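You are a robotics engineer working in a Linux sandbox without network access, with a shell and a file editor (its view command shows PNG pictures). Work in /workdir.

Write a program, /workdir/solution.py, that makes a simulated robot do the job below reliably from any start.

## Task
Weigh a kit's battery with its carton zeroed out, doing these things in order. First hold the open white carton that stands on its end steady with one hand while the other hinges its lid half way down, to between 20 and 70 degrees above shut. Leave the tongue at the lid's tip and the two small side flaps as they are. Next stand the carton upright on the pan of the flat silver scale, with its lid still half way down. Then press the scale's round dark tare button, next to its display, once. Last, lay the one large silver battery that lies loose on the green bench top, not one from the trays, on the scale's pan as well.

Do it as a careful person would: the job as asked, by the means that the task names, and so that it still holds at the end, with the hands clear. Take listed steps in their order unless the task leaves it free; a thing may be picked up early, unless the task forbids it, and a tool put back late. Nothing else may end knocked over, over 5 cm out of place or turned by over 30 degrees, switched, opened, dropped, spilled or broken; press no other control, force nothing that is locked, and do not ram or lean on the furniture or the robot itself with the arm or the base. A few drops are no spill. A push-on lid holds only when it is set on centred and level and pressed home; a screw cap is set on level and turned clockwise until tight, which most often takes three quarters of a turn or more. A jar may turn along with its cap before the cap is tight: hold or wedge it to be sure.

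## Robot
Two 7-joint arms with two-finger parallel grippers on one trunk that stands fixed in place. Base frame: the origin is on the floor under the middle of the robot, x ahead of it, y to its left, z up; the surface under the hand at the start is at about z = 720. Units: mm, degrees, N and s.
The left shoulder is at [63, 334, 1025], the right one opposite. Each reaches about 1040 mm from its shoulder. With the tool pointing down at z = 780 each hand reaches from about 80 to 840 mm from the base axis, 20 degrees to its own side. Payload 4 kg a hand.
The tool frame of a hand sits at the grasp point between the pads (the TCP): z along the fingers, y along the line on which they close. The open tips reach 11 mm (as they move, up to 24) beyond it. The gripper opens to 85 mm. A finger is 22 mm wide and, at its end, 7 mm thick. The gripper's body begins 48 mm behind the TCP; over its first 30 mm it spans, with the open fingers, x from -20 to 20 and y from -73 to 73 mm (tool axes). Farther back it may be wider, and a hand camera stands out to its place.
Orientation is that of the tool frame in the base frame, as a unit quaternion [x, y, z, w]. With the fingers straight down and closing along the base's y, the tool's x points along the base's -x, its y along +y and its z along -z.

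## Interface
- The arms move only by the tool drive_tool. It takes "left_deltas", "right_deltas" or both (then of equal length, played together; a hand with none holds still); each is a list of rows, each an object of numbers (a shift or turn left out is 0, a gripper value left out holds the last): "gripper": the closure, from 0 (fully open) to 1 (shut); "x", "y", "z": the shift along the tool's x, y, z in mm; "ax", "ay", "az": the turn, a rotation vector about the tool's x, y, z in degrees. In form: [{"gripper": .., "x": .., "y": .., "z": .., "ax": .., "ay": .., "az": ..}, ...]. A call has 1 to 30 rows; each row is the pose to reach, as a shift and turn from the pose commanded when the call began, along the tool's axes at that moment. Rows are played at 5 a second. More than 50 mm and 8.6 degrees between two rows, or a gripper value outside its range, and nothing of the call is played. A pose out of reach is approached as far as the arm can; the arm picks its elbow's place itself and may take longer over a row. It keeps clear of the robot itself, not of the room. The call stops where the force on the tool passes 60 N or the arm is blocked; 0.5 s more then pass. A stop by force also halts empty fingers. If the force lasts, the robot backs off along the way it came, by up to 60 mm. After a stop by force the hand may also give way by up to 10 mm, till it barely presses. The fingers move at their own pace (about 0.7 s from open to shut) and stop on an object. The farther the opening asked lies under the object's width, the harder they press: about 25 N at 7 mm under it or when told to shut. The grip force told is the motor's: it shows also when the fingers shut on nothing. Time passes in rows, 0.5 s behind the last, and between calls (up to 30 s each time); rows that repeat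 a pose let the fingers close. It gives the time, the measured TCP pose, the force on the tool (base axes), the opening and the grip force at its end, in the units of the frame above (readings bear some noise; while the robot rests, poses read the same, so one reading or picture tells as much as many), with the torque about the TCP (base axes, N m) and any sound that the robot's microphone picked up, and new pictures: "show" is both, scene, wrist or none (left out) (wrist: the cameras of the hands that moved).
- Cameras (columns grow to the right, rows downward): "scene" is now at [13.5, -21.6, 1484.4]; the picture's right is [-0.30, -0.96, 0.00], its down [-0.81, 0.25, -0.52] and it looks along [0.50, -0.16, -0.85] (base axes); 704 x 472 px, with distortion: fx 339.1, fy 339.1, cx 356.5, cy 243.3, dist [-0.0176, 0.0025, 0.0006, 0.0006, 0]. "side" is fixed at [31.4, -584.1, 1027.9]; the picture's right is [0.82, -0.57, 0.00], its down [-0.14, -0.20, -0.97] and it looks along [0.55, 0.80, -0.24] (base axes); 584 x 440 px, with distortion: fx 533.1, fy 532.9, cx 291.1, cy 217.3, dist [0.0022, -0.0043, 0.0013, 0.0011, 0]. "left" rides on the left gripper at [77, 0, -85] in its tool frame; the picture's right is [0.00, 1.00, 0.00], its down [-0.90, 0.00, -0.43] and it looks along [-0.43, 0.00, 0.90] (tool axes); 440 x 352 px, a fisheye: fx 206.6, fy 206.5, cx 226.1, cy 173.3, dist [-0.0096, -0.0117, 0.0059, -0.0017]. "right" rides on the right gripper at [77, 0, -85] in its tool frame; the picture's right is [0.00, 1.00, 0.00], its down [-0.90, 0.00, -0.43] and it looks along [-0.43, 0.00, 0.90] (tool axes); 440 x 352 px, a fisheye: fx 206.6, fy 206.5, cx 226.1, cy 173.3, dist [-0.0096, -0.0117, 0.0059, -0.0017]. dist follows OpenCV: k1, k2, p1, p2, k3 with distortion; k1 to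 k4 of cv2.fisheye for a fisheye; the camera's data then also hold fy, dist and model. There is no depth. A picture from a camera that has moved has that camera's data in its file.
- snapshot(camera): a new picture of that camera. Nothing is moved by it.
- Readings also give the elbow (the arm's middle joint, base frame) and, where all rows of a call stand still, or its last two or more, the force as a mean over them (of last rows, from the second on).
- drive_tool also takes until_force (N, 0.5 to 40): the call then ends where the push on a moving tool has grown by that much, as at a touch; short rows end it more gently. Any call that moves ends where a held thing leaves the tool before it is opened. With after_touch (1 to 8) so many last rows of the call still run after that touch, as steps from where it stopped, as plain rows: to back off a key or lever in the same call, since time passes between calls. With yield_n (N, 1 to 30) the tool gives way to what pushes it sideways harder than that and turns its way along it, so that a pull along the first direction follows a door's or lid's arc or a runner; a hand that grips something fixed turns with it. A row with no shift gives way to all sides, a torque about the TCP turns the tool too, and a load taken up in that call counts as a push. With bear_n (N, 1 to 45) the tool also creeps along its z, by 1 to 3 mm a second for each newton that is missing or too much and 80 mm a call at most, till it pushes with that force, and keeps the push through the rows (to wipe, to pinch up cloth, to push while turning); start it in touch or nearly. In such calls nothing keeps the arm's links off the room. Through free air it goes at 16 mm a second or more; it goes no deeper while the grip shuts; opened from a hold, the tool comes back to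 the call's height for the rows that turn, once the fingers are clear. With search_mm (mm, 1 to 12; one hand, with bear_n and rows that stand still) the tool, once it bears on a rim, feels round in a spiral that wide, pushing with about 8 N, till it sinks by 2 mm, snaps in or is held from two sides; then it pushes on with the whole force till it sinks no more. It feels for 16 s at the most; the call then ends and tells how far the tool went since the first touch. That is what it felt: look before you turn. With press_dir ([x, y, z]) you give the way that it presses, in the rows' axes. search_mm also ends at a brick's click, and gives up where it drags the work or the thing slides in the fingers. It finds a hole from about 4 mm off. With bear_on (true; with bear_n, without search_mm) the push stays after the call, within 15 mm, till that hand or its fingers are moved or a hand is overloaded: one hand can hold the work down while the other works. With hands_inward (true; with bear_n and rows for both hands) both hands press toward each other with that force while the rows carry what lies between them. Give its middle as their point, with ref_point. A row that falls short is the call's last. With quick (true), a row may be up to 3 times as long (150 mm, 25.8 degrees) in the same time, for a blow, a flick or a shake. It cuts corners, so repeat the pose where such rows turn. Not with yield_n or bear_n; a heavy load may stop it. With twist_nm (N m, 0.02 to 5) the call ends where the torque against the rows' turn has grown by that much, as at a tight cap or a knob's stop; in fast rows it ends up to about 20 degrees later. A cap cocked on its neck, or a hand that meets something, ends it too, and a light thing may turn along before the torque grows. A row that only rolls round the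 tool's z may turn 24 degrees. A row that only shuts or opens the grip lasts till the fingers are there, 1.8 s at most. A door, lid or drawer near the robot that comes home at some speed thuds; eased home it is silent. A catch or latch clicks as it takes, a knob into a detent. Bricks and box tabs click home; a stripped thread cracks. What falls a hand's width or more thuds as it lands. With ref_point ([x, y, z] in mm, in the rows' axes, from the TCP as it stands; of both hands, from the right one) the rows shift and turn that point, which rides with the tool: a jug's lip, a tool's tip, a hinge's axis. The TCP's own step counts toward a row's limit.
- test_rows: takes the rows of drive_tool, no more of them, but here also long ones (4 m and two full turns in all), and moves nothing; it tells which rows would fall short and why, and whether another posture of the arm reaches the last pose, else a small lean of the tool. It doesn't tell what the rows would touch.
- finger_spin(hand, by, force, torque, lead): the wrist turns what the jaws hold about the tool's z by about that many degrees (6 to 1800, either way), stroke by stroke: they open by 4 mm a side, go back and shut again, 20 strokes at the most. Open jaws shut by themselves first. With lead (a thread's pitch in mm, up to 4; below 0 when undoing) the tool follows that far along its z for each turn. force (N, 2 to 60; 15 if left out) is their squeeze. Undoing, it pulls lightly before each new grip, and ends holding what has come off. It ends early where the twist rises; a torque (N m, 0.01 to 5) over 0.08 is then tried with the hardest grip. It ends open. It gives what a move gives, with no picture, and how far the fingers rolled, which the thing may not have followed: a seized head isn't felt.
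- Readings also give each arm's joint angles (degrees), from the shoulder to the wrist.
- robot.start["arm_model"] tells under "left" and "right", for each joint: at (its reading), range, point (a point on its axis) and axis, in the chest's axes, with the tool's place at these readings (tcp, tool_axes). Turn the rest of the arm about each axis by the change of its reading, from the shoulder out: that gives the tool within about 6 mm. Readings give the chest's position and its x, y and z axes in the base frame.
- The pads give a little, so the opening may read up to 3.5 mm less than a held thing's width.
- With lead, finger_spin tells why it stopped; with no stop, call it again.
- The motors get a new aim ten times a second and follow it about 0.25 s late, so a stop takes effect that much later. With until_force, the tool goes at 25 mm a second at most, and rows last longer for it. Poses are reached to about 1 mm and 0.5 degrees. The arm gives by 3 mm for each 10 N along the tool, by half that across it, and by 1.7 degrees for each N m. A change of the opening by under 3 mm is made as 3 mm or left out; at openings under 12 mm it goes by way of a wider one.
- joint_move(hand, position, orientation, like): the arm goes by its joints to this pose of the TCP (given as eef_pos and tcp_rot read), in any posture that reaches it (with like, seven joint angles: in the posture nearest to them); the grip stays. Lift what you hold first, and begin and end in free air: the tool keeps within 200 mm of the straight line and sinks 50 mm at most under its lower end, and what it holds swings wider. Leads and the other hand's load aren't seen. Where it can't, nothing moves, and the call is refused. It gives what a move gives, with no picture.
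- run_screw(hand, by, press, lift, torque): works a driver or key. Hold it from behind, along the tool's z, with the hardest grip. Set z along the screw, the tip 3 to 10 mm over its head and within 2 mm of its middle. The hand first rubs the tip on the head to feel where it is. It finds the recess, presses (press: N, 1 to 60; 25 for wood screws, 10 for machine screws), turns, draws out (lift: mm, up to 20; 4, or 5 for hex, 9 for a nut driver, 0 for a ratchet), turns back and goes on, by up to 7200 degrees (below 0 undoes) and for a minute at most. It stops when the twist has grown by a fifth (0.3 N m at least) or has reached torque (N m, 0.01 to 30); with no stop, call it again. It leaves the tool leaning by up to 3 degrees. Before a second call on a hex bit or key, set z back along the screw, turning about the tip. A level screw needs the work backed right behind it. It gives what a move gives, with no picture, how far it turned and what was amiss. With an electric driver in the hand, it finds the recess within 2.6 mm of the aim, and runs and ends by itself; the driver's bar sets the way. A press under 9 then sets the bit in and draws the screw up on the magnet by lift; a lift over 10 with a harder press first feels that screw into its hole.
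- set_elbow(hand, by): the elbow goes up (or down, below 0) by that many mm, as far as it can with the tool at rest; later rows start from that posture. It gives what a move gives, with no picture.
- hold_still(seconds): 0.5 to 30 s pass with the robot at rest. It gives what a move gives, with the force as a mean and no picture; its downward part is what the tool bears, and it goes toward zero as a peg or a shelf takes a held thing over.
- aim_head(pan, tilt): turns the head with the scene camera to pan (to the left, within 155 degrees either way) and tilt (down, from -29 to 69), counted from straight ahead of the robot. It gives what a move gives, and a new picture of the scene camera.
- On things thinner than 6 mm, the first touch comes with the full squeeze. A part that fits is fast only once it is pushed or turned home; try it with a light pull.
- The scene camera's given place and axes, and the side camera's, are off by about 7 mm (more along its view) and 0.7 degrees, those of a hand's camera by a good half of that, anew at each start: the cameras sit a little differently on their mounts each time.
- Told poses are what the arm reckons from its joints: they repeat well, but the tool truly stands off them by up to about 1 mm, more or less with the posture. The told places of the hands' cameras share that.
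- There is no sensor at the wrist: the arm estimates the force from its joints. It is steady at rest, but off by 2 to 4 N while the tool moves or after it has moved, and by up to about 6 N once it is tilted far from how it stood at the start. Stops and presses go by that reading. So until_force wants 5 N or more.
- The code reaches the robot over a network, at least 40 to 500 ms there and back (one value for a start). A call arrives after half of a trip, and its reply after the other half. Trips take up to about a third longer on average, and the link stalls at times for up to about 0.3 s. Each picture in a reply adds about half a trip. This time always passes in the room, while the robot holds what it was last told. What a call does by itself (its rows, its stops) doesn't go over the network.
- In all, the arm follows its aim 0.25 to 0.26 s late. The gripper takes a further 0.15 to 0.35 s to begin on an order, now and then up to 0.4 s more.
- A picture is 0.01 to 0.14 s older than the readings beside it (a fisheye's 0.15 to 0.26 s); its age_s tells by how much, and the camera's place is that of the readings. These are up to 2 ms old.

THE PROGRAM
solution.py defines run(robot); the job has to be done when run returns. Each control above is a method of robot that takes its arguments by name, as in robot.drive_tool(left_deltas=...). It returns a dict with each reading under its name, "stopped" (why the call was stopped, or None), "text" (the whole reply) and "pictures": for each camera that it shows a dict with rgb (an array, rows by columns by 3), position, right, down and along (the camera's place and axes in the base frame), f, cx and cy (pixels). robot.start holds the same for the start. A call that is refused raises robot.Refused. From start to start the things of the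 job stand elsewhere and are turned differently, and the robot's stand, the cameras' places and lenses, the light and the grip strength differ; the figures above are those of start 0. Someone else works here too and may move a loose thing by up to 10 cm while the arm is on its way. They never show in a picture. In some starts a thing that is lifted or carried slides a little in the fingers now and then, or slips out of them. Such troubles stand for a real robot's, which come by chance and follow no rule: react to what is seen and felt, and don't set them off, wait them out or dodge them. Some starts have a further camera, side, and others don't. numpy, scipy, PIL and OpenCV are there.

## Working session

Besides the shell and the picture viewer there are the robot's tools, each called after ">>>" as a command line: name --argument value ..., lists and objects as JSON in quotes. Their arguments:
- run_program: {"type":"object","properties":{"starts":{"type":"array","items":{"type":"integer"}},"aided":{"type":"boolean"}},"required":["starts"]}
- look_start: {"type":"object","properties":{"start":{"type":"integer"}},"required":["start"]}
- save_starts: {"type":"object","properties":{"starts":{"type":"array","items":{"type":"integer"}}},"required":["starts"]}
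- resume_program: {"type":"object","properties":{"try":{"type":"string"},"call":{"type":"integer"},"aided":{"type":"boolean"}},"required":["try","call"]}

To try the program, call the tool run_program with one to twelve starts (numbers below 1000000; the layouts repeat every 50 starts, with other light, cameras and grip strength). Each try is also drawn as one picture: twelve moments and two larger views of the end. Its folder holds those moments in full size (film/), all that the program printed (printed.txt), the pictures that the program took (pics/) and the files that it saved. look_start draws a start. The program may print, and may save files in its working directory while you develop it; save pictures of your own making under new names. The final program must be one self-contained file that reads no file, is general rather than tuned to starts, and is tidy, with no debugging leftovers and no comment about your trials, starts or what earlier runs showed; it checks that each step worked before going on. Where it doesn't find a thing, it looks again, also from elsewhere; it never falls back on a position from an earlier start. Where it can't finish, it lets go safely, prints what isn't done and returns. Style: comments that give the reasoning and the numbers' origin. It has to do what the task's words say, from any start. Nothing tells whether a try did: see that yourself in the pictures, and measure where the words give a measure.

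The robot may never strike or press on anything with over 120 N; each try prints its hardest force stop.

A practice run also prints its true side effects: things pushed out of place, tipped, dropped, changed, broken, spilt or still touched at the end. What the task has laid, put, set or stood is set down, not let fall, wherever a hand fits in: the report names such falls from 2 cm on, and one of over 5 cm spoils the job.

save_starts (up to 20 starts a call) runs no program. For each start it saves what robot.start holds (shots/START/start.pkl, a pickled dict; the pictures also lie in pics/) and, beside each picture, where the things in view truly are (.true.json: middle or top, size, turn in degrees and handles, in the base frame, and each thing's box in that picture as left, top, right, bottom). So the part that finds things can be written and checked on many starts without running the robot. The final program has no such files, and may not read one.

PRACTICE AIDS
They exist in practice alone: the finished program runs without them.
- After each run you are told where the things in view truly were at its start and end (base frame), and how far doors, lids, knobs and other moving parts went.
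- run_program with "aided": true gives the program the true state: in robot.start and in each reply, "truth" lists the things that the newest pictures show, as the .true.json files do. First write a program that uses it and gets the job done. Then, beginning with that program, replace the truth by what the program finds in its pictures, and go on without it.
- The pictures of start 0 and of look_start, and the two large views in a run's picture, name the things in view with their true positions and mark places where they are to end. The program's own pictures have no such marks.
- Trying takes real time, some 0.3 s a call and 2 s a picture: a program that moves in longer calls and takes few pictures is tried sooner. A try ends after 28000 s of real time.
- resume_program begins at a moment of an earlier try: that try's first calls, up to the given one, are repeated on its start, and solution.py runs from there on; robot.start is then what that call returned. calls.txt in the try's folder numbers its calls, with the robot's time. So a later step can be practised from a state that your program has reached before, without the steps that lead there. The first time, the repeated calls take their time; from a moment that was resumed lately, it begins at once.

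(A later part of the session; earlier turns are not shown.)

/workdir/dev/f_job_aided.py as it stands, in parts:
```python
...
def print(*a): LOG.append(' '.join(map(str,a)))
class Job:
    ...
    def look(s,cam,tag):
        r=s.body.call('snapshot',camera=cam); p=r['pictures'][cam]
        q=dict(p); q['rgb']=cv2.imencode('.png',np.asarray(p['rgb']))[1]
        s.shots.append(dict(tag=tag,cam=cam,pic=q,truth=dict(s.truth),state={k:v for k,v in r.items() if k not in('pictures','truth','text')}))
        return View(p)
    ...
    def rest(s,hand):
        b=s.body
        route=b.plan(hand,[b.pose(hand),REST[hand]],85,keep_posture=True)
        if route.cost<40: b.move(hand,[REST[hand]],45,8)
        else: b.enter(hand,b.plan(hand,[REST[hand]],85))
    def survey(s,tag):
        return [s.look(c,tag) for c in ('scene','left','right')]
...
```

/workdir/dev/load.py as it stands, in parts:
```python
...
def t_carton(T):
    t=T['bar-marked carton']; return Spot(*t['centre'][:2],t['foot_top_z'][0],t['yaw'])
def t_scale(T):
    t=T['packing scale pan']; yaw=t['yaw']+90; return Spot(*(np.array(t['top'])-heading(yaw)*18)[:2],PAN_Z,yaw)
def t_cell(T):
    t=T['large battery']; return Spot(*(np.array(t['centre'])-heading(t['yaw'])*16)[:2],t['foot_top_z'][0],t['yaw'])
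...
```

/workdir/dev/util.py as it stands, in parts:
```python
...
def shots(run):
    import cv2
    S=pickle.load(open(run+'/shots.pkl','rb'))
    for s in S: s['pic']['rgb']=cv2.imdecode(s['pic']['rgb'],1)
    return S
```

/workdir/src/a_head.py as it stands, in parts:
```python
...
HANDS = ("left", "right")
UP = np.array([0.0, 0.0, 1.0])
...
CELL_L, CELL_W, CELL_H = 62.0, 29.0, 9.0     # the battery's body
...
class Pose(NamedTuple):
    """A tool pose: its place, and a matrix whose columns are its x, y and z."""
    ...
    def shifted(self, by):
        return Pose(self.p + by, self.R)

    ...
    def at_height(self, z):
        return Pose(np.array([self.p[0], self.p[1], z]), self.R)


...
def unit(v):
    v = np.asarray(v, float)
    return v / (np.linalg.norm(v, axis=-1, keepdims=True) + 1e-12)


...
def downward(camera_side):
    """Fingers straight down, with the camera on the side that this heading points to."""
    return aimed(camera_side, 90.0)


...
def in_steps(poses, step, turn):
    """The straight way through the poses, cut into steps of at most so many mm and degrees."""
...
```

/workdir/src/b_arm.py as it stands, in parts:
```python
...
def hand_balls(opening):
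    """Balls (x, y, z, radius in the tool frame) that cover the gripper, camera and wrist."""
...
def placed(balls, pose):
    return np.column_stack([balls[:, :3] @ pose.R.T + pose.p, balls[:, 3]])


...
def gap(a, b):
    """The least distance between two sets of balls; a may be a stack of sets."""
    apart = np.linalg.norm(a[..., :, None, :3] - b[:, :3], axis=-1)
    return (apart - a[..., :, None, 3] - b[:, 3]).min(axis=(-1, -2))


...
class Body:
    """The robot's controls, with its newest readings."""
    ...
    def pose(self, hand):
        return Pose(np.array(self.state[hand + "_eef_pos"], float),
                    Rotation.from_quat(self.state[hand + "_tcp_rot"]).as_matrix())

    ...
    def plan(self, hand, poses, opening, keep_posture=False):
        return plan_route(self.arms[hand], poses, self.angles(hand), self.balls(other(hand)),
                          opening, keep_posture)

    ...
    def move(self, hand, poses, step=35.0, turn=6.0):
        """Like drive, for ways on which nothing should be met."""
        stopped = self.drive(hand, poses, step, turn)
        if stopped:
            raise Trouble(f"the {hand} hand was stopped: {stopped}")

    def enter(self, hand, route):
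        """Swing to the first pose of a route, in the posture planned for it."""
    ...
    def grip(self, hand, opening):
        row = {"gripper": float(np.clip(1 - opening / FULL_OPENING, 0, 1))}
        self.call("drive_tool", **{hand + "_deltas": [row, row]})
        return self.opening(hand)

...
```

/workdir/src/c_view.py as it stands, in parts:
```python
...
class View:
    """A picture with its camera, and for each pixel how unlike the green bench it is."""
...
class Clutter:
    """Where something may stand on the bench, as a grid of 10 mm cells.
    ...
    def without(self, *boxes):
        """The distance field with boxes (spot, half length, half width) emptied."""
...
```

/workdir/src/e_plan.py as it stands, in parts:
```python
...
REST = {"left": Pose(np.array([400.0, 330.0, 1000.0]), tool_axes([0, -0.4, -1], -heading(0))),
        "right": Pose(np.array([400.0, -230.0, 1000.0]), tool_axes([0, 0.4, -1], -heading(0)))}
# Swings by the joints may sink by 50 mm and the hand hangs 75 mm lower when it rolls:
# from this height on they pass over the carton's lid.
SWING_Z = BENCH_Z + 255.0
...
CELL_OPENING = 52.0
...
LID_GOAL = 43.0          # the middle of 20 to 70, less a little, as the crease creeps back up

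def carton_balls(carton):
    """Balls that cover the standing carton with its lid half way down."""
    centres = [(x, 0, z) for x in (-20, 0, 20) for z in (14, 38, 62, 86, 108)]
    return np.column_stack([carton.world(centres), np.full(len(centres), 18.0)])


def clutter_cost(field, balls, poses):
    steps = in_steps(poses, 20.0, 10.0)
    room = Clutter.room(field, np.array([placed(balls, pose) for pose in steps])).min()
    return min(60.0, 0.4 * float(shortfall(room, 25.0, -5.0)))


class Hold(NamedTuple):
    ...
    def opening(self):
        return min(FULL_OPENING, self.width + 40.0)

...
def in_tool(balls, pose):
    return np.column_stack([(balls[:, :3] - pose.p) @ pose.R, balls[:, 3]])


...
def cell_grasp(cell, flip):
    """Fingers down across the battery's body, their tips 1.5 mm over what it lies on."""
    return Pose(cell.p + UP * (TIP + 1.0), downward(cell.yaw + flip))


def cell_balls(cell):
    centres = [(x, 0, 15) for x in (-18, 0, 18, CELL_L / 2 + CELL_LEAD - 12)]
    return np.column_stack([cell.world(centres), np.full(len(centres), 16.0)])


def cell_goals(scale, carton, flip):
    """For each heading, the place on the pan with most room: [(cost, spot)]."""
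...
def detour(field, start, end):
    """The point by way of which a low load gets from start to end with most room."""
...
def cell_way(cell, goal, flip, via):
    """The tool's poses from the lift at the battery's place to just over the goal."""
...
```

```bash
cd /workdir && cat dev/f_job_aided.py dev/load.py dev/util.py dev/mont.py dev/show.py
```

```text
import pickle
LOG=[]
def print(*a): LOG.append(' '.join(map(str,a)))
class Job:
    def __init__(s, robot):
        s.body=Body(robot); s.truth={}; s.shots=[]
        call=s.body.call
        def rec(control,**kw):
            r=call(control,**kw)
            for t in r.get('truth') or []: s.truth[t['name']]=t
            if r.get('stopped') or 'heard' in r.get('text',''): print('   ',control,'stopped:',r.get('stopped'),[l for l in r['text'].split('\n') if 'heard' in l])
            return r
        s.body.call=rec
    def look(s,cam,tag):
        r=s.body.call('snapshot',camera=cam); p=r['pictures'][cam]
        q=dict(p); q['rgb']=cv2.imencode('.png',np.asarray(p['rgb']))[1]
        s.shots.append(dict(tag=tag,cam=cam,pic=q,truth=dict(s.truth),state={k:v for k,v in r.items() if k not in('pictures','truth','text')}))
        return View(p)
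    def carton(s):
        t=s.truth['bar-marked carton']; return Spot(*t['centre'][:2],t['foot_top_z'][0],t['yaw'])
    def scale(s):
        t=s.truth['packing scale pan']; yaw=t['yaw']+90; return Spot(*(np.array(t['top'])-heading(yaw)*18)[:2],PAN_Z,yaw)
    def cell(s):
        t=s.truth['large battery']; return Spot(*(np.array(t['centre'])-heading(t['yaw'])*16)[:2],t['foot_top_z'][0],t['yaw'])
    def st(s,tag):
        t=s.truth; c=t['bar-marked carton']; b=t.get('large battery',{})
        print(tag,s.body.state['time_s'],'carton',c['centre'],c['yaw'],c['tilt'],'lid',t['bar-marked carton lid']['now'],'tongue',t['bar-marked carton tongue']['now'],'bat',b.get('centre'),b.get('yaw'),b.get('tilt'),'open',s.body.opening('left'),s.body.opening('right'),s.body.state['left_grasp_force'],s.body.state['right_grasp_force'])
    def rest(s,hand):
        b=s.body
        route=b.plan(hand,[b.pose(hand),REST[hand]],85,keep_posture=True)
        if route.cost<40: b.move(hand,[REST[hand]],45,8)
        else: b.enter(hand,b.plan(hand,[REST[hand]],85))
    def survey(s,tag):
        return [s.look(c,tag) for c in ('scene','left','right')]
    def go(s):
        b=s.body
        for h in HANDS: s.rest(h)
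        b.call('aim_head',pan=0,tilt=60)
        views=s.survey('survey'); clutter=Clutter(views); s.st('survey')
        scale=s.scale()
        for attempt in range(3):
            carton=s.carton()
            field=clutter.without((carton,60,55),(scale,130,105))
            plans=plan_holds(b,carton,field); print([(round(p[0]),tuple(p[1]),round(p[2].cost)) for p in plans[:4]])
            _,hold,route=plans[0]; hand=hold.hand; az=carton.yaw+hold.side
            b.grip(hand,hold.opening)
            b.enter(hand,route); print('entered',b.angles(hand),route.trail[0].round())
            clutter.carve([s.look(hand,'above')]); s.st('above')
            if np.linalg.norm(s.carton().p-carton.p)<10:
                b.move(hand,[route.poses[1]]); s.look(hand,'ready'); s.st('ready')
                if np.linalg.norm(s.carton().p-carton.p)<10: break
                b.move(hand,[route.poses[0]])
            print('MOVED carton'); s.rest(hand); clutter=Clutter(s.survey('survey'))
        b.move(hand,[route.poses[2]],12); s.look(hand,'around'); s.st('around'); print(b.angles(hand),route.trail[-1].round())
        b.grip(hand,hold.width-SQUEEZE); s.look(hand,'held'); s.st('held')
        p=other(hand); b.grip(p,0)
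        route,lean,slant=plan_push(b,p,carton,heading(az),b.balls(hand)); print('push',round(route.cost),lean,slant)
        goal=LID_GOAL+(int(carton.x)%5-2)*6
        way_in,arc,way_out=push_poses(carton,heading(az),LID_OPEN,goal,lean,slant)
        b.enter(p,route); b.move(p,way_in[1:],25); s.st('behind')
        print('push stop',b.drive(p,arc,3,3)); s.st('pushed to %d'%goal)
        b.move(p,way_out,25); s.look(hand,'lid'); s.st('lid')
        s.rest(p); b.grip(p,85)
        field=clutter.without((carton,60,55),(scale,130,105))
        goal,way,away=plan_stand(b,hold,carton,scale,field); print('stand',goal,len(way))
        down=carrying(b.pose(hand),carton,goal)
        b.move(hand,way[:1],10); s.look(hand,'lifted'); s.st('lifted')
        b.move(hand,way[1:],20,5); s.look(hand,'carried'); s.st('carried')
        print('down stop',b.drive(hand,[down.shifted(-UP*1)],3,until_force=6),b.state[hand+'_ft_force']); s.st('down')
        b.grip(hand,hold.opening); s.st('released')
        b.move(hand,away[:1],15); s.look(hand,'stood'); b.move(hand,away[1:]); s.st('away')
        s.rest(hand); b.grip(hand,85)
        views=s.survey('survey2'); clutter=Clutter(views)
        carton=s.carton(); scale=s.scale()
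        top=scale.world([*BUTTON_AT,BUTTON_RISE]); best=None
        for h in HANDS:
            for side in (180,150,210):
                press=Pose(top+UP*TIP,downward(scale.yaw+side))
                r=b.plan(h,[press.at_height(SWING_Z),press],0)
                if best is None or r.cost<best[0].cost: best=(r,h,press)
        r,h,press=best; print('tare',h,round(r.cost))
        b.grip(h,0); b.enter(h,r); s.look(h,'button_high')
        b.move(h,[press.shifted(UP*45)]); s.look(h,'button')
        b.move(h,[press.shifted(UP*8)],15)
        rows=b.rows(h,[press.shifted(-UP*z) for z in np.arange(-6,7,2)])+[{'z':-6},{'z':-14}]
        rep=b.call('drive_tool',**{h+'_deltas':rows},until_force=7,after_touch=2); print({k:v for k,v in rep.items() if not k.startswith(('left_','right_','chest','head ','truth','text','pictures'))},b.pose(h).p-press.p)
        b.move(h,[press.shifted(UP*45)]); s.look(h,'tared')
        b.move(h,[press.at_height(SWING_Z)]); s.rest(h); b.grip(h,85)
        for attempt in range(4):
            attempt and s.survey('survey3')
            cell=s.cell(); field=clutter.without((cell,75,35),(scale,130,105))
            h,flip,goal,via,route=plan_cell(b,cell,scale,carton,field); print('cell',h,flip,goal,via,round(route.cost))
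            b.grip(h,CELL_OPENING); b.enter(h,route); s.look(h,'cell_high'); s.st('cell_high')
            grasp=cell_grasp(cell,flip)
            if np.linalg.norm(s.cell().p-cell.p)<10:
                b.move(h,[grasp.shifted(UP*60)]); s.look(h,'cell_low'); s.st('cell_low')
            if np.linalg.norm(s.cell().p-cell.p)>=10:
                print('MOVED cell'); b.move(h,[grasp.at_height(SWING_Z)]); s.rest(h); continue
            print('cell down stop',b.drive(h,[grasp],10,until_force=8)); pass
            b.grip(h,CELL_W-SQUEEZE); s.st('gripped')
            way=cell_way(cell,goal,flip,via)
            stop=b.drive(h,way[:1],10); s.look(h,'cell_lifted'); s.st('lifted')
            if not stop: stop=b.drive(h,way[1:],20,5); s.look(h,'cell_carried'); s.st('carried')
            if stop:
                print('SLIP cell'); b.grip(h,CELL_OPENING); b.move(h,[b.pose(h).at_height(SWING_Z)]); s.rest(h); continue
            print('down stop',b.drive(h,[cell_grasp(goal,flip)],3,until_force=6)); s.st('down')
            b.grip(h,CELL_W+14); b.move(h,[cell_grasp(goal,flip).shifted(UP*60)],15); s.look(h,'cell_laid')
            b.move(h,[b.pose(h).at_height(SWING_Z)]); s.rest(h); break
        s.look('scene','end'); s.st('end')
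def run(robot):
    j=Job(robot)
    try: j.go()
    except Trouble as e: print('TROUBLE',e)
    finally:
        pickle.dump(j.shots,open('shots.pkl','wb')); open('log.txt','w').write('\n'.join(LOG)+'\n')
import time
for f in ('a_head','b_arm','c_view','d_find','e_plan'):
    import os
    if os.path.exists(f'/workdir/src/{f}.py'): exec(open(f'/workdir/src/{f}.py').read())
exec(open('/workdir/dev/util.py').read())
np.set_printoptions(precision=1,suppress=True,linewidth=200)
def t_carton(T):
    t=T['bar-marked carton']; return Spot(*t['centre'][:2],t['foot_top_z'][0],t['yaw'])
def t_scale(T):
    t=T['packing scale pan']; yaw=t['yaw']+90; return Spot(*(np.array(t['top'])-heading(yaw)*18)[:2],PAN_Z,yaw)
def t_cell(T):
    t=T['large battery']; return Spot(*(np.array(t['centre'])-heading(t['yaw'])*16)[:2],t['foot_top_z'][0],t['yaw'])
def hmap(taken):
    H=(taken*np.arange(1,13)).max(2)
    return cv2.applyColorMap((H[::-1,::-1]*21).astype(np.uint8),cv2.COLORMAP_JET)
import json,glob,os,pickle,sys
sys.path.insert(0,'/workdir/dev')
from mont import mont
def loadpic(f):
    import cv2
    d=json.load(open(f[:-4]+'.json')); d['rgb']=cv2.imread(f)[:,:,::-1].copy(); return d
def tri(vs,pxs):
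    import numpy as np
    A=np.zeros((3,3));b=np.zeros(3)
    for v,p in zip(vs,pxs):
        d=v.rays([p])[0];M=np.eye(3)-np.outer(d,d);A+=M;b+=M@v.pos
    return np.linalg.solve(A,b)
def shots(run):
    import cv2
    S=pickle.load(open(run+'/shots.pkl','rb'))
    for s in S: s['pic']['rgb']=cv2.imdecode(s['pic']['rgb'],1)
    return S
import sys,cv2,numpy as np
def mont(files,out,cols,scale=1.0,labels=None):
    ims=[cv2.imread(f) if isinstance(f,str) else f for f in files]
    ims=[cv2.resize(i,None,fx=scale,fy=scale,interpolation=cv2.INTER_CUBIC if scale>1 else cv2.INTER_AREA) for i in ims]
    h=max(i.shape[0] for i in ims); w=max(i.shape[1] for i in ims)
    rows=(len(ims)+cols-1)//cols
    M=np.zeros((rows*h,cols*w,3),np.uint8)
    for k,i in enumerate(ims):
        if labels: i=i.copy(); cv2.putText(i,str(labels[k]),(4,16),cv2.FONT_HERSHEY_SIMPLEX,0.5,(0,255,255),1)
        M[k//cols*h:k//cols*h+i.shape[0],k%cols*w:k%cols*w+i.shape[1]]=i
    cv2.imwrite(out,M)
if __name__=='__main__':
    mont(sys.argv[4:],sys.argv[1],int(sys.argv[2]),float(sys.argv[3]),labels=[f.split('/')[-1] if 'shots' not in f else f.split('/')[1] for f in sys.argv[4:]])
exec(open('dev/util.py').read())
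run=sorted(glob.glob('runs/'+sys.argv[1]))[-1]; S=shots(run); tags=sys.argv[4:]
S=[s for s in S if (not tags and s['cam']!='scene') or s['tag'] in tags or s['tag']+':'+s['cam'] in tags]
mont([s['pic']['rgb'][:,:,::-1] for s in S],'dev/m.png',int(sys.argv[2]),float(sys.argv[3]),labels=[s['tag']+' '+s['cam'] for s in S])
```

```bash
cd /workdir && cat runs/007_start2/log.txt | cut -c1-220; cat > dev/t.py <<'E'
exec(open('dev/load.py').read())
S=shots('runs/007_start2')
st0=pickle.load(open('shots/2/start.pkl','rb'))
class R: start=st0
b=Body(R)
sv=[s for s in S if s['tag']=='survey2']; b.state=S[-1]['state']
T=S[-1]['truth']
cl=Clutter([View(s['pic']) for s in sv])
cell,scale,carton=t_cell(T),t_scale(T),t_carton(T)
print(cell,scale,carton)
field=cl.without((cell,75,35),(scale,130,105))
for flip in (0.,180.):
    grasp=cell_grasp(cell,flip)
    for place_cost, goal in cell_goals(scale, carton, flip)[:8]:
        via = detour(field, cell.p + UP * 35, goal.p + UP * 35)
        way = cell_way(cell, goal, flip, via)
        passing = np.array([np.vstack([placed(hand_balls(CELL_W), pose), placed(in_tool(cell_balls(cell), grasp), pose)]) for pose in in_steps(way, 20.0, 10.0)])
        poses = [grasp.at_height(SWING_Z), grasp, *way, way[-1].at_height(SWING_Z)]
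        print(flip,round(place_cost),np.array(goal),via,round(gap(passing, carton_balls(carton)).min()),round(clutter_cost(field, hand_balls(CELL_OPENING), [grasp, way[0]])),round(clutter_cost(field, hand_balls(CELL_W), way)),[round(min(999,b.plan(h,poses,CELL_OPENING).cost)) for h in HANDS])
E
python dev/t.py; python dev/show.py '007_start2' 3 0.9 survey2
```

```text
survey 8.0 carton [464.0, 21.0, 769.0] 1.0 0 lid 118.0 tongue 106.0 bat [383.0, -146.0, 724.0] 59.0 0 open 85.3 85.3 0.0 0.0
[(39, ('right', 90, 34.0), 4), (47, ('right', 0, 34.0), 31), (66, ('right', 90, 24.0), 41), (122, ('right', 0, 24.0), 60)]
entered [-17.6  35.5 -57.6  97.9   4.7  45.2  58. ] [-18.  34. -58.  99.   4.  45.  57.]
above 15.8 carton [464.0, 21.0, 769.0] 1.0 0 lid 118.0 tongue 106.0 bat [383.0, -146.0, 724.0] 59.0 0 open 85.3 85.3 0.0 0.0
ready 17.8 carton [464.0, 21.0, 769.0] 1.0 0 lid 118.0 tongue 106.0 bat [383.0, -146.0, 724.0] 59.0 0 open 85.3 85.3 0.1 0.0
around 20.2 carton [464.0, 21.0, 769.0] 1.0 0 lid 118.0 tongue 106.0 bat [383.0, -146.0, 724.0] 59.0 0 open 85.3 85.3 0.0 0.1
[-23.4  79.  -58.5 109.5  12.6   6.8  81.3] [-24.  79. -60. 111.  20.   7.  73.]
held 21.9 carton [464.0, 21.0, 769.0] 1.0 0 lid 118.0 tongue 106.0 bat [383.0, -146.0, 724.0] 59.0 0 open 85.3 60.3 0.0 16.5
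push 19 126.0 12.0
behind 38.6 carton [464.0, 21.0, 769.0] 1.0 0 lid 117.6 tongue 106.0 bat [383.0, -146.0, 724.0] 59.0 0 open 0.0 60.3 23.9 16.4
push stop None
pushed to 55 43.5 carton [464.0, 21.0, 769.0] 1.0 0 lid 53.0 tongue 106.1 bat [383.0, -146.0, 724.0] 59.0 0 open 0.0 60.3 22.8 17.0
lid 45.7 carton [464.0, 21.0, 769.0] 1.0 0 lid 53.0 tongue 106.1 bat [383.0, -146.0, 724.0] 59.0 0 open 0.0 60.3 23.4 16.4
stand Spot(x=np.float64(693.0592241144528), y=np.float64(208.55285271204593), z=738.0, yaw=-44.0) 3
lifted 52.6 carton [464.0, 22.0, 796.0] 1.0 0 lid 53.2 tongue 106.1 bat [383.0, -146.0, 724.0] 59.0 0 open 85.3 60.3 0.0 17.2
carried 58.0 carton [693.0, 208.0, 796.0] -44.0 1 lid 53.4 tongue 106.1 bat [383.0, -146.0, 724.0] 59.0 0 open 85.3 60.3 0.0 16.9
down stop None [-1.0, -4.1, 3.5]
down 59.8 carton [694.0, 209.0, 787.0] -44.0 0 lid 53.5 tongue 106.1 bat [383.0, -146.0, 724.0] 59.0 0 open 85.3 60.3 0.1 16.6
released 61.3 carton [694.0, 209.0, 787.0] -44.0 0 lid 53.5 tongue 106.1 bat [383.0, -146.0, 724.0] 59.0 0 open 85.3 85.3 0.1 0.0
away 65.4 carton [694.0, 209.0, 787.0] -44.0 0 lid 53.5 tongue 106.1 bat [383.0, -146.0, 724.0] 59.0 0 open 85.3 85.3 0.0 0.0
tare left 5
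    drive_tool stopped: None ['heard: click']
{'stopped': None, 'time_s': 83.7, "left joints allow a turn about the tool's z of": [360.0, -50.0], 'heard': 'click'} [ 0.7 -0.3 22.5]
TROUBLE no hand has a way to bring the battery to the pan
Spot(x=np.float64(374.7593908014391), y=np.float64(-159.7146768112338), z=720.0, yaw=59.0) Spot(x=np.float64(650.0), y=np.float64(180.0), z=738.0, yaw=0.0) Spot(x=694.0, y=209.0, z=738.0, yaw=-44.0)Traceback (most recent call last):
  File "/workdir/dev/t.py", line 19, in <module>
    print(flip,round(place_cost),np.array(goal),via,round(gap(passing, carton_balls(carton)).min()),round(clutter_cost(field, hand_balls(CELL_OPENING), [grasp, way[0]])),round(clutter_cost(field, hand_balls(CELL_W), way)),[round(min(999,b.plan(h,poses,CELL_OPENING).cost)) for h in HANDS])
                                                                                                                                                                                                                                             ~~~~~~^^^^^^^^^^^^^^^^^^^^^^
  File "<string>", line 206, in plan
  File "<string>", line 197, in angles
KeyError: 'left_joint angles'
```

View /workdir/dev/m.png

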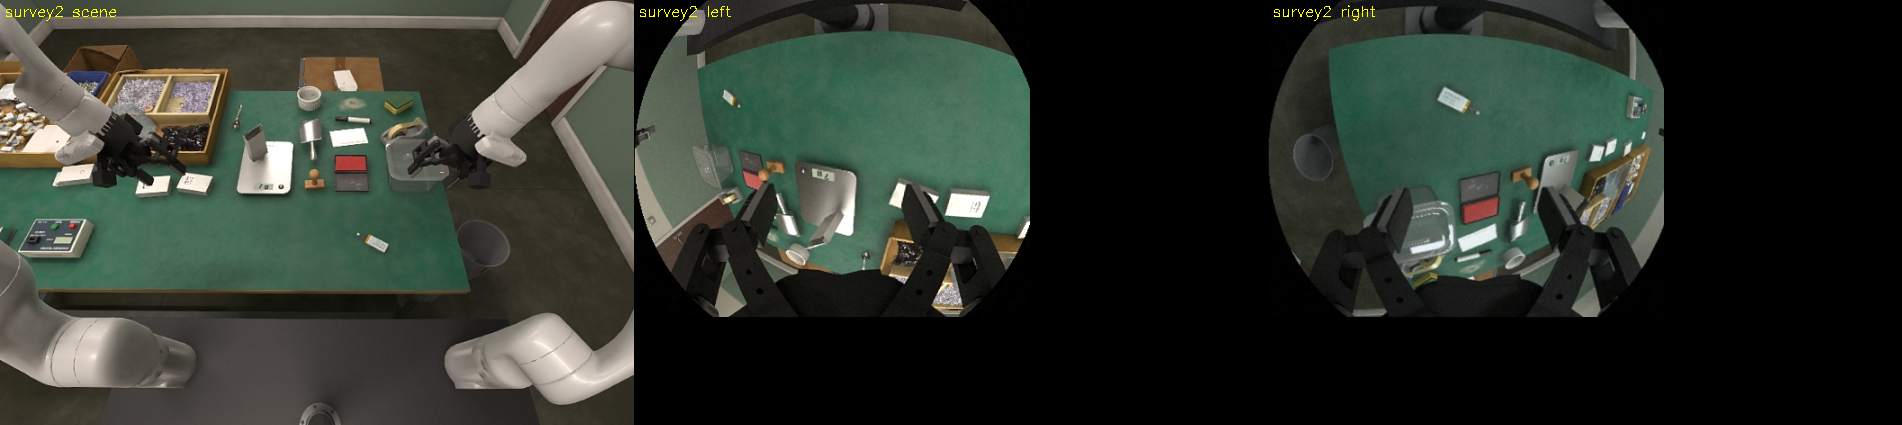

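```bash
cd /workdir && python - <<'E'
s=open('dev/t.py').read()
s=s.replace("b.state=S[-1]['state']","""print(S[-1]['state'].keys())
st=dict(st0)
for h in HANDS:
    r=b.plan(h,[REST[h]],85); st[h+'_eef_pos']=REST[h].p; st[h+'_tcp_rot']=Rotation.from_matrix(REST[h].R).as_quat(); st[h+'_joint angles']=r.trail[0]
b.state=st""")
open('dev/t.py','w').write(s)
E
python dev/t.py
```

```text
dict_keys(['stopped', 'taken'])
Spot(x=np.float64(374.7593908014391), y=np.float64(-159.7146768112338), z=720.0, yaw=59.0) Spot(x=np.float64(650.0), y=np.float64(180.0), z=738.0, yaw=0.0) Spot(x=694.0, y=209.0, z=738.0, yaw=-44.0)
0.0 39 [640. 131. 738.   0.] [500. 160. 755.] 21 0 0 [558, 999]
0.0 42 [626. 152. 738.  90.] [500. 140. 755.] 17 0 0 [558, 999]
0.0 93 [661. 138. 738.  15.] [500. 140. 755.] -1 0 0 [558, 999]
0.0 102 [626. 145. 738. 105.] [500. 140. 755.] 15 0 0 [558, 999]
0.0 103 [626. 173. 738. 255.] [480. 120. 755.] 13 0 0 [560, 999]
0.0 105 [640. 138. 738. 345.] [500. 140. 755.] 10 0 2 [558, 999]
0.0 106 [661. 131. 738. 195.] [500. 160. 755.] 18 0 0 [558, 999]
0.0 114 [633. 166. 738. 240.] [480. 120. 755.] 14 0 0 [560, 999]
180.0 35 [626. 152. 738.  90.] [500. 140. 755.] 18 0 1 [556, 999]
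180.0 39 [640. 131. 738.   0.] [500. 160. 755.] 22 0 0 [556, 999]
180.0 66 [640. 138. 738.  15.] [500. 140. 755.] 15 0 0 [556, 999]
180.0 86 [626. 145. 738.  75.] [500. 140. 755.] 17 0 1 [556, 999]
180.0 102 [626. 145. 738. 105.] [500. 140. 755.] 15 0 2 [556, 999]
180.0 105 [640. 138. 738. 345.] [500. 140. 755.] 10 0 0 [556, 999]
180.0 109 [668. 138. 738. 195.] [500. 140. 755.] 0 0 7 [556, 999]
180.0 127 [626. 180. 738. 255.] [500. 120. 755.] 8 0 0 [561, 999]
```

```bash
cd /workdir && python - <<'E'
s=open('src/e_plan.py').read()
s=s.replace('''# Swings by the joints may sink''','''# While one hand works alone the other stands out to its side, beyond all that is to be reached.
PARK = {hand: Pose(np.array([330.0, side * 540.0, 1040.0]), downward(180.0))
        for hand, side in zip(HANDS, (1, -1))}
# Swings by the joints may sink''')
s=s.replace('''def carton_balls(carton):''','''def over(arm, pose):
    """The pose lifted to swinging height, and drawn toward the shoulder where the reach runs out."""
    high = pose.at_height(SWING_Z)
    out = high.p - high.R[:, 2] * arm.hand - arm.shoulder
    reach = math.sqrt((arm.upper + arm.fore - 45) ** 2 - out[2] ** 2)
    return high.shifted(-unit(out * (1, 1, 0)) * max(0.0, np.hypot(*out[:2]) - reach))


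def carton_balls(carton):''')
s=s.replace('''                    poses = [grasp.at_height(SWING_Z), grasp, *way, way[-1].at_height(SWING_Z)]
''','''                    arm = body.arms[hand]
                    poses = [over(arm, grasp), grasp.shifted(UP * 60), grasp, *way,
                             way[-1].shifted(UP * 60), over(arm, way[-1])]
''')
open('src/e_plan.py','w').write(s)
s=open('dev/f_job_aided.py').read()
s=s.replace('''    def rest(s,hand):
        b=s.body
        route=b.plan(hand,[b.pose(hand),REST[hand]],85,keep_posture=True)
        if route.cost<40: b.move(hand,[REST[hand]],45,8)
        else: b.enter(hand,b.plan(hand,[REST[hand]],85))''','''    def rest(s,hand,REST=REST):
        b=s.body
        route=b.plan(hand,[b.pose(hand),REST[hand]],85,keep_posture=True)
        if route.cost<40: b.move(hand,[REST[hand]],45,8)
        else: b.enter(hand,b.plan(hand,[REST[hand]],85))''')
s=s.replace("goal=LID_GOAL+(int(carton.x)%5-2)*6","goal=38")
s=s.replace("np.arange(-6,7,2)","np.arange(-6,11,2)")
s=s.replace("r=b.plan(h,[press.at_height(SWING_Z),press],0)","r=b.plan(h,[over(b.arms[h],press),press],0)")
s=s.replace("b.move(h,[press.at_height(SWING_Z)]); s.rest(h); b.grip(h,85)","b.move(h,[over(b.arms[h],press)]); s.rest(h); b.grip(h,85)")
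s=s.replace("""            attempt and s.survey('survey3')
""","""            if attempt:
                for h in HANDS: s.rest(h)
                s.survey('survey3')
            for h in HANDS: s.rest(h,PARK)
""")
s=s.replace("b.move(h,[grasp.at_height(SWING_Z)]); s.rest(h); continue","b.move(h,[over(b.arms[h],grasp)]); s.rest(h); continue")
s=s.replace("b.move(h,[b.pose(h).at_height(SWING_Z)])","b.move(h,[over(b.arms[h],b.pose(h))])")
s=s.replace("        s.look('scene','end'); s.st('end')","        for h in HANDS: s.rest(h)\n        s.survey('end'); s.st('end')")
s=s.replace("'open',s.body.opening('left')","'pan',t['packing scale pan']['top'],'open',s.body.opening('left')")
s=s.replace("state={k:v for k,v in r.items() if k not in('pictures','truth','text')}","state={k:v for k,v in s.body.state.items() if k not in('pictures','truth','text')}")
open('dev/f_job_aided.py','w').write(s)
E
cat src/a_head.py src/b_arm.py src/c_view.py src/e_plan.py dev/f_job_aided.py > solution.py; python -c "exec(open('solution.py').read())"
```

```text
(no output)
```

>>> run_program --starts '[2,5,8,9,10,11,12,14,15,16,17,18]' --aided true

```text
start 2: the program ran to its end; ended at 150 s after 99 calls; force stops 0; side effects: none; picture: runs/008_start2/film.png
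truly, at the start (base frame, mm): bar-marked carton middle [464.0, 21.0, 769.0], turned 1.0 degrees; bar-marked carton lid middle [464.0, 37.0, 827.0], turned to 118.0 degrees (shut 0.0, open 150.0); packing scale pan top [668.0, 180.0, 738.0], turned -90.0 degrees; packing scale tare button middle [564.0, 125.0, 739.0], slid to -0.0 (shut 0.0, open 2.0); large battery middle [383.0, -146.0, 724.0], turned 59.0 degrees; kit tub lid middle [610.0, -285.0, 826.0], turned 90.0 degrees; bar-marked carton plain-side flap middle [496.0, 24.0, 824.0], turned to 100.0 degrees (shut 0.0, open 120.0); clear kit tub middle [610.0, -285.0, 770.0], turned 90.0 degrees; bar-marked carton tongue middle [464.0, 44.0, 841.0], turned to 106.0 degrees (shut 18.0, open 108.0); bar-marked carton seam-side flap middle [432.0, 22.0, 824.0], turned to 100.0 degrees (shut 0.0, open 120.0); ink pad middle [630.0, -100.0, 728.0], turned 90.0 degrees; rubber stamp middle [580.0, 20.0, 759.0], turned 95.0 degrees; packing scale middle [650.0, 180.0, 729.0], turned -90.0 degrees; sealed kit carton middle [580.0, 400.0, 731.0], turned 170.0 degrees; tape dispenser middle [790.0, -290.0, 756.0], turned 114.0 degrees; lot card middle [800.0, -100.0, 720.0], turned 99.0 degrees
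truly, at the end (base frame, mm): bar-marked carton middle [694.0, 208.0, 787.0], turned -44.0 degrees; bar-marked carton lid middle [696.0, 211.0, 842.0], turned to 37.6 degrees (shut 0.0, open 150.0); packing scale pan top [668.0, 180.0, 738.0], turned -90.0 degrees; packing scale tare button middle [564.0, 125.0, 739.0], slid to -0.0 (shut 0.0, open 2.0); large battery middle [319.0, -105.0, 724.0], turned 35.0 degrees; kit tub lid middle [610.0, -285.0, 826.0], turned 90.0 degrees; clear kit tub middle [610.0, -285.0, 770.0], turned 90.0 degrees; sealed kit carton middle [580.0, 400.0, 731.0], turned 170.0 degrees; bar-marked carton tongue middle [687.0, 201.0, 852.0], turned to 106.1 degrees (shut 18.0, open 108.0); sealed kit carton middle [570.0, 530.0, 731.0], turned -175.0 degrees; bar-marked carton plain-side flap middle [718.0, 188.0, 842.0], turned to 99.5 degrees (shut 0.0, open 120.0); ink pad middle [630.0, -100.0, 728.0], turned 90.0 degrees; packing scale middle [650.0, 180.0, 729.0], turned -90.0 degrees; rubber stamp middle [580.0, 20.0, 759.0], turned 95.0 degrees; tester power switch middle [405.0, 697.0, 768.0], slid to -0.0 (shut 0.0, open 12.0)
truly, parts that move: bar-marked carton lid turns from 0 (shut) to 150 (open) degrees: 118 at the start, 36.7 to 118 on the way, 37.6 at the end; packing scale tare button slides from 0 (shut) to 2 (open) mm: -0 at the start, -0 to -0 on the way, -0 at the end; bar-marked carton plain-side flap turns from 0 (shut) to 120 (open) degrees: 100 at the start, 99.5 to 100 on the way, 99.5 at the end; bar-marked carton tongue turns from 18 (shut) to 108 (open) degrees: 106 at the start, 106 to 106.1 on the way, 106.1 at the end; bar-marked carton seam-side flap turns from 0 (shut) to 120 (open) degrees: 100 at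 the start, 99.5 to 100 on the way, 99.5 at the end; tester power switch slides from 0 (shut) to 12 (open) mm: -0 at the start, -0 to -0 on the way, -0 at the end; test key slides from 0 (shut) to 4 (open) mm: -0 at the start, -0 to -0 on the way, -0 at the end

start 5: the program ran to its end; ended at 165 s after 96 calls; force stops 0; side effects: none; picture: runs/008_start5/film.png
truly, at the start (base frame, mm): bar-marked carton middle [418.0, 7.0, 769.0], turned 154.0 degrees; bar-marked carton lid middle [411.0, -7.0, 827.0], turned to 118.0 degrees (shut 0.0, open 150.0); packing scale pan top [668.0, 130.0, 738.0], turned -90.0 degrees; packing scale tare button middle [564.0, 75.0, 739.0], slid to -0.0 (shut 0.0, open 2.0); large battery middle [335.0, -121.0, 724.0], turned 130.0 degrees; kit tub lid middle [610.0, -335.0, 826.0], turned 90.0 degrees; bar-marked carton tongue middle [408.0, -14.0, 841.0], turned to 106.0 degrees (shut 18.0, open 108.0); bar-marked carton seam-side flap middle [446.0, -9.0, 824.0], turned to 100.0 degrees (shut 0.0, open 120.0); bar-marked carton plain-side flap middle [388.0, 19.0, 824.0], turned to 100.0 degrees (shut 0.0, open 120.0); clear kit tub middle [610.0, -335.0, 770.0], turned 90.0 degrees; rubber stamp middle [580.0, -30.0, 759.0], turned 95.0 degrees; ink pad middle [630.0, -150.0, 728.0], turned 90.0 degrees; packing scale middle [650.0, 130.0, 729.0], turned -90.0 degrees; sealed kit carton middle [580.0, 350.0, 731.0], turned 170.0 degrees; sealed kit carton middle [570.0, 480.0, 731.0], turned -175.0 degrees; lot card middle [800.0, -150.0, 720.0], turned 99.0 degrees
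truly, at the end (base frame, mm): bar-marked carton middle [692.0, 161.0, 787.0], turned -147.0 degrees; bar-marked carton lid middle [694.0, 158.0, 842.0], turned to 35.8 degrees (shut 0.0, open 150.0); packing scale pan top [668.0, 130.0, 738.0], turned -90.0 degrees; packing scale tare button middle [564.0, 75.0, 739.0], slid to -0.0 (shut 0.0, open 2.0); large battery middle [619.0, 110.0, 742.0], turned 90.0 degrees; kit tub lid middle [610.0, -335.0, 826.0], turned 90.0 degrees; sealed kit carton middle [580.0, 350.0, 731.0], turned 170.0 degrees; clear kit tub middle [610.0, -335.0, 770.0], turned 90.0 degrees; sealed kit carton middle [570.0, 480.0, 731.0], turned -175.0 degrees; bar-marked carton tongue middle [687.0, 169.0, 851.0], turned to 106.1 degrees (shut 18.0, open 108.0); rubber stamp middle [580.0, -30.0, 759.0], turned 95.0 degrees; ink pad middle [630.0, -150.0, 728.0], turned 90.0 degrees; bar-marked carton seam-side flap middle [720.0, 177.0, 842.0], turned to 99.6 degrees (shut 0.0, open 120.0); tester power switch middle [405.0, 647.0, 768.0], slid to -0.0 (shut 0.0, open 12.0); packing scale middle [650.0, 130.0, 729.0], turned -90.0 degrees; test key middle [404.0, 702.0, 765.0], slid to -0.0 (shut 0.0, open 4.0)
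truly, parts that move: bar-marked carton lid turns from 0 (shut) to 150 (open) degrees: 118 at the start, 34.8 to 118 on the way, 35.8 at the end; packing scale tare button slides from 0 (shut) to 2 (open) mm: -0 at the start, -0 to -0 on the way, -0 at the end; bar-marked carton tongue turns from 18 (shut) to 108 (open) degrees: 106 at the start, 106 to 106.1 on the way, 106.1 at the end; bar-marked carton seam-side flap turns from 0 (shut) to 120 (open) degrees: 100 at the start, 99.6 to 100 on the way, 99.6 at the end; bar-marked carton plain-side flap turns from 0 (shut) to 120 (open) degrees: 100 at the start, 99.6 to 100 on the way, 99.6 at the end; tester power switch slides from 0 (shut) to 12 (open) mm: -0 at the start, -0 to -0 on the way, -0 at the end; test key slides from 0 (shut) to 4 (open) mm: -0 at the start, -0 to -0 on the way, -0 at the end; add key slides from 0 (shut) to 4 (open) mm: -0 at the start, -0 to -0 on the way, -0 at the end

start 8: the program ran to its end; ended at 250 s after 127 calls; force stops 0; side effects: none; picture: runs/008_start8/film.png
truly, at the start (base frame, mm): bar-marked carton middle [427.0, 128.0, 769.0], turned 55.0 degrees; bar-marked carton lid middle [414.0, 137.0, 827.0], turned to 118.0 degrees (shut 0.0, open 150.0); packing scale pan top [618.0, 180.0, 738.0], turned -90.0 degrees; packing scale tare button middle [514.0, 125.0, 739.0], slid to -0.0 (shut 0.0, open 2.0); large battery middle [320.0, 69.0, 724.0], turned 135.0 degrees; sealed kit carton middle [530.0, 400.0, 731.0], turned 170.0 degrees; bar-marked carton seam-side flap middle [407.0, 103.0, 824.0], turned to 100.0 degrees (shut 0.0, open 120.0); sealed kit carton middle [520.0, 530.0, 731.0], turned -175.0 degrees; bar-marked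 carton plain-side flap middle [444.0, 155.0, 824.0], turned to 100.0 degrees (shut 0.0, open 120.0); bar-marked carton tongue middle [408.0, 141.0, 841.0], turned to 106.0 degrees (shut 18.0, open 108.0); rubber stamp middle [530.0, 20.0, 759.0], turned 95.0 degrees; black parts bag middle [718.0, 481.0, 742.0]; kit tub lid middle [560.0, -285.0, 826.0], turned 90.0 degrees; packing scale middle [600.0, 180.0, 729.0], turned -90.0 degrees; ink pad middle [580.0, -100.0, 728.0], turned 90.0 degrees; clear kit tub middle [560.0, -285.0, 770.0], turned 90.0 degrees
truly, at the end (base frame, mm): bar-marked carton middle [645.0, 206.0, 787.0], turned 130.0 degrees; bar-marked carton lid middle [641.0, 204.0, 843.0], turned to 46.4 degrees (shut 0.0, open 150.0); packing scale pan top [618.0, 180.0, 738.0], turned -90.0 degrees; packing scale tare button middle [514.0, 125.0, 739.0], slid to -0.0 (shut 0.0, open 2.0); large battery middle [608.0, 130.0, 742.0], turned 0.0 degrees; kit tub lid middle [560.0, -285.0, 826.0], turned 90.0 degrees; clear kit tub middle [560.0, -285.0, 770.0], turned 90.0 degrees; bar-marked carton plain-side flap middle [622.0, 230.0, 842.0], turned to 99.5 degrees (shut 0.0, open 120.0); sealed kit carton middle [530.0, 400.0, 731.0], turned 170.0 degrees; bar-marked carton tongue middle [650.0, 211.0, 854.0], turned to 106.1 degrees (shut 18.0, open 108.0); bar-marked carton seam-side flap middle [664.0, 180.0, 842.0], turned to 99.5 degrees (shut 0.0, open 120.0); sealed kit carton middle [520.0, 530.0, 731.0], turned -175.0 degrees; ink pad middle [580.0, -100.0, 728.0], turned 90.0 degrees; packing scale middle [600.0, 180.0, 729.0], turned -90.0 degrees; rubber stamp middle [530.0, 20.0, 759.0], turned 95.0 degrees; tape dispenser middle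 [740.0, -290.0, 756.0], turned 114.0 degrees
truly, parts that move: bar-marked carton lid turns from 0 (shut) to 150 (open) degrees: 118 at the start, 45.5 to 118 on the way, 46.4 at the end; packing scale tare button slides from 0 (shut) to 2 (open) mm: -0 at the start, -0 to -0 on the way, -0 at the end; bar-marked carton seam-side flap turns from 0 (shut) to 120 (open) degrees: 100 at the start, 99.5 to 100 on the way, 99.5 at the end; bar-marked carton plain-side flap turns from 0 (shut) to 120 (open) degrees: 100 at the start, 99.5 to 100 on the way, 99.5 at the end; bar-marked carton tongue turns from 18 (shut) to 108 (open) degrees: 106 at the start, 106 to 106.1 on the way, 106.1 at the end; tester power switch slides from 0 (shut) to 12 (open) mm: -0 at the start, -0 to -0 on the way, -0 at the end; test key slides from 0 (shut) to 4 (open) mm: -0 at the start, -0 to -0 on the way, -0 at the end

start 9: the program ran to its end; ended at 136 s after 99 calls; force stops 0; side effects: none; picture: runs/008_start9/film.png
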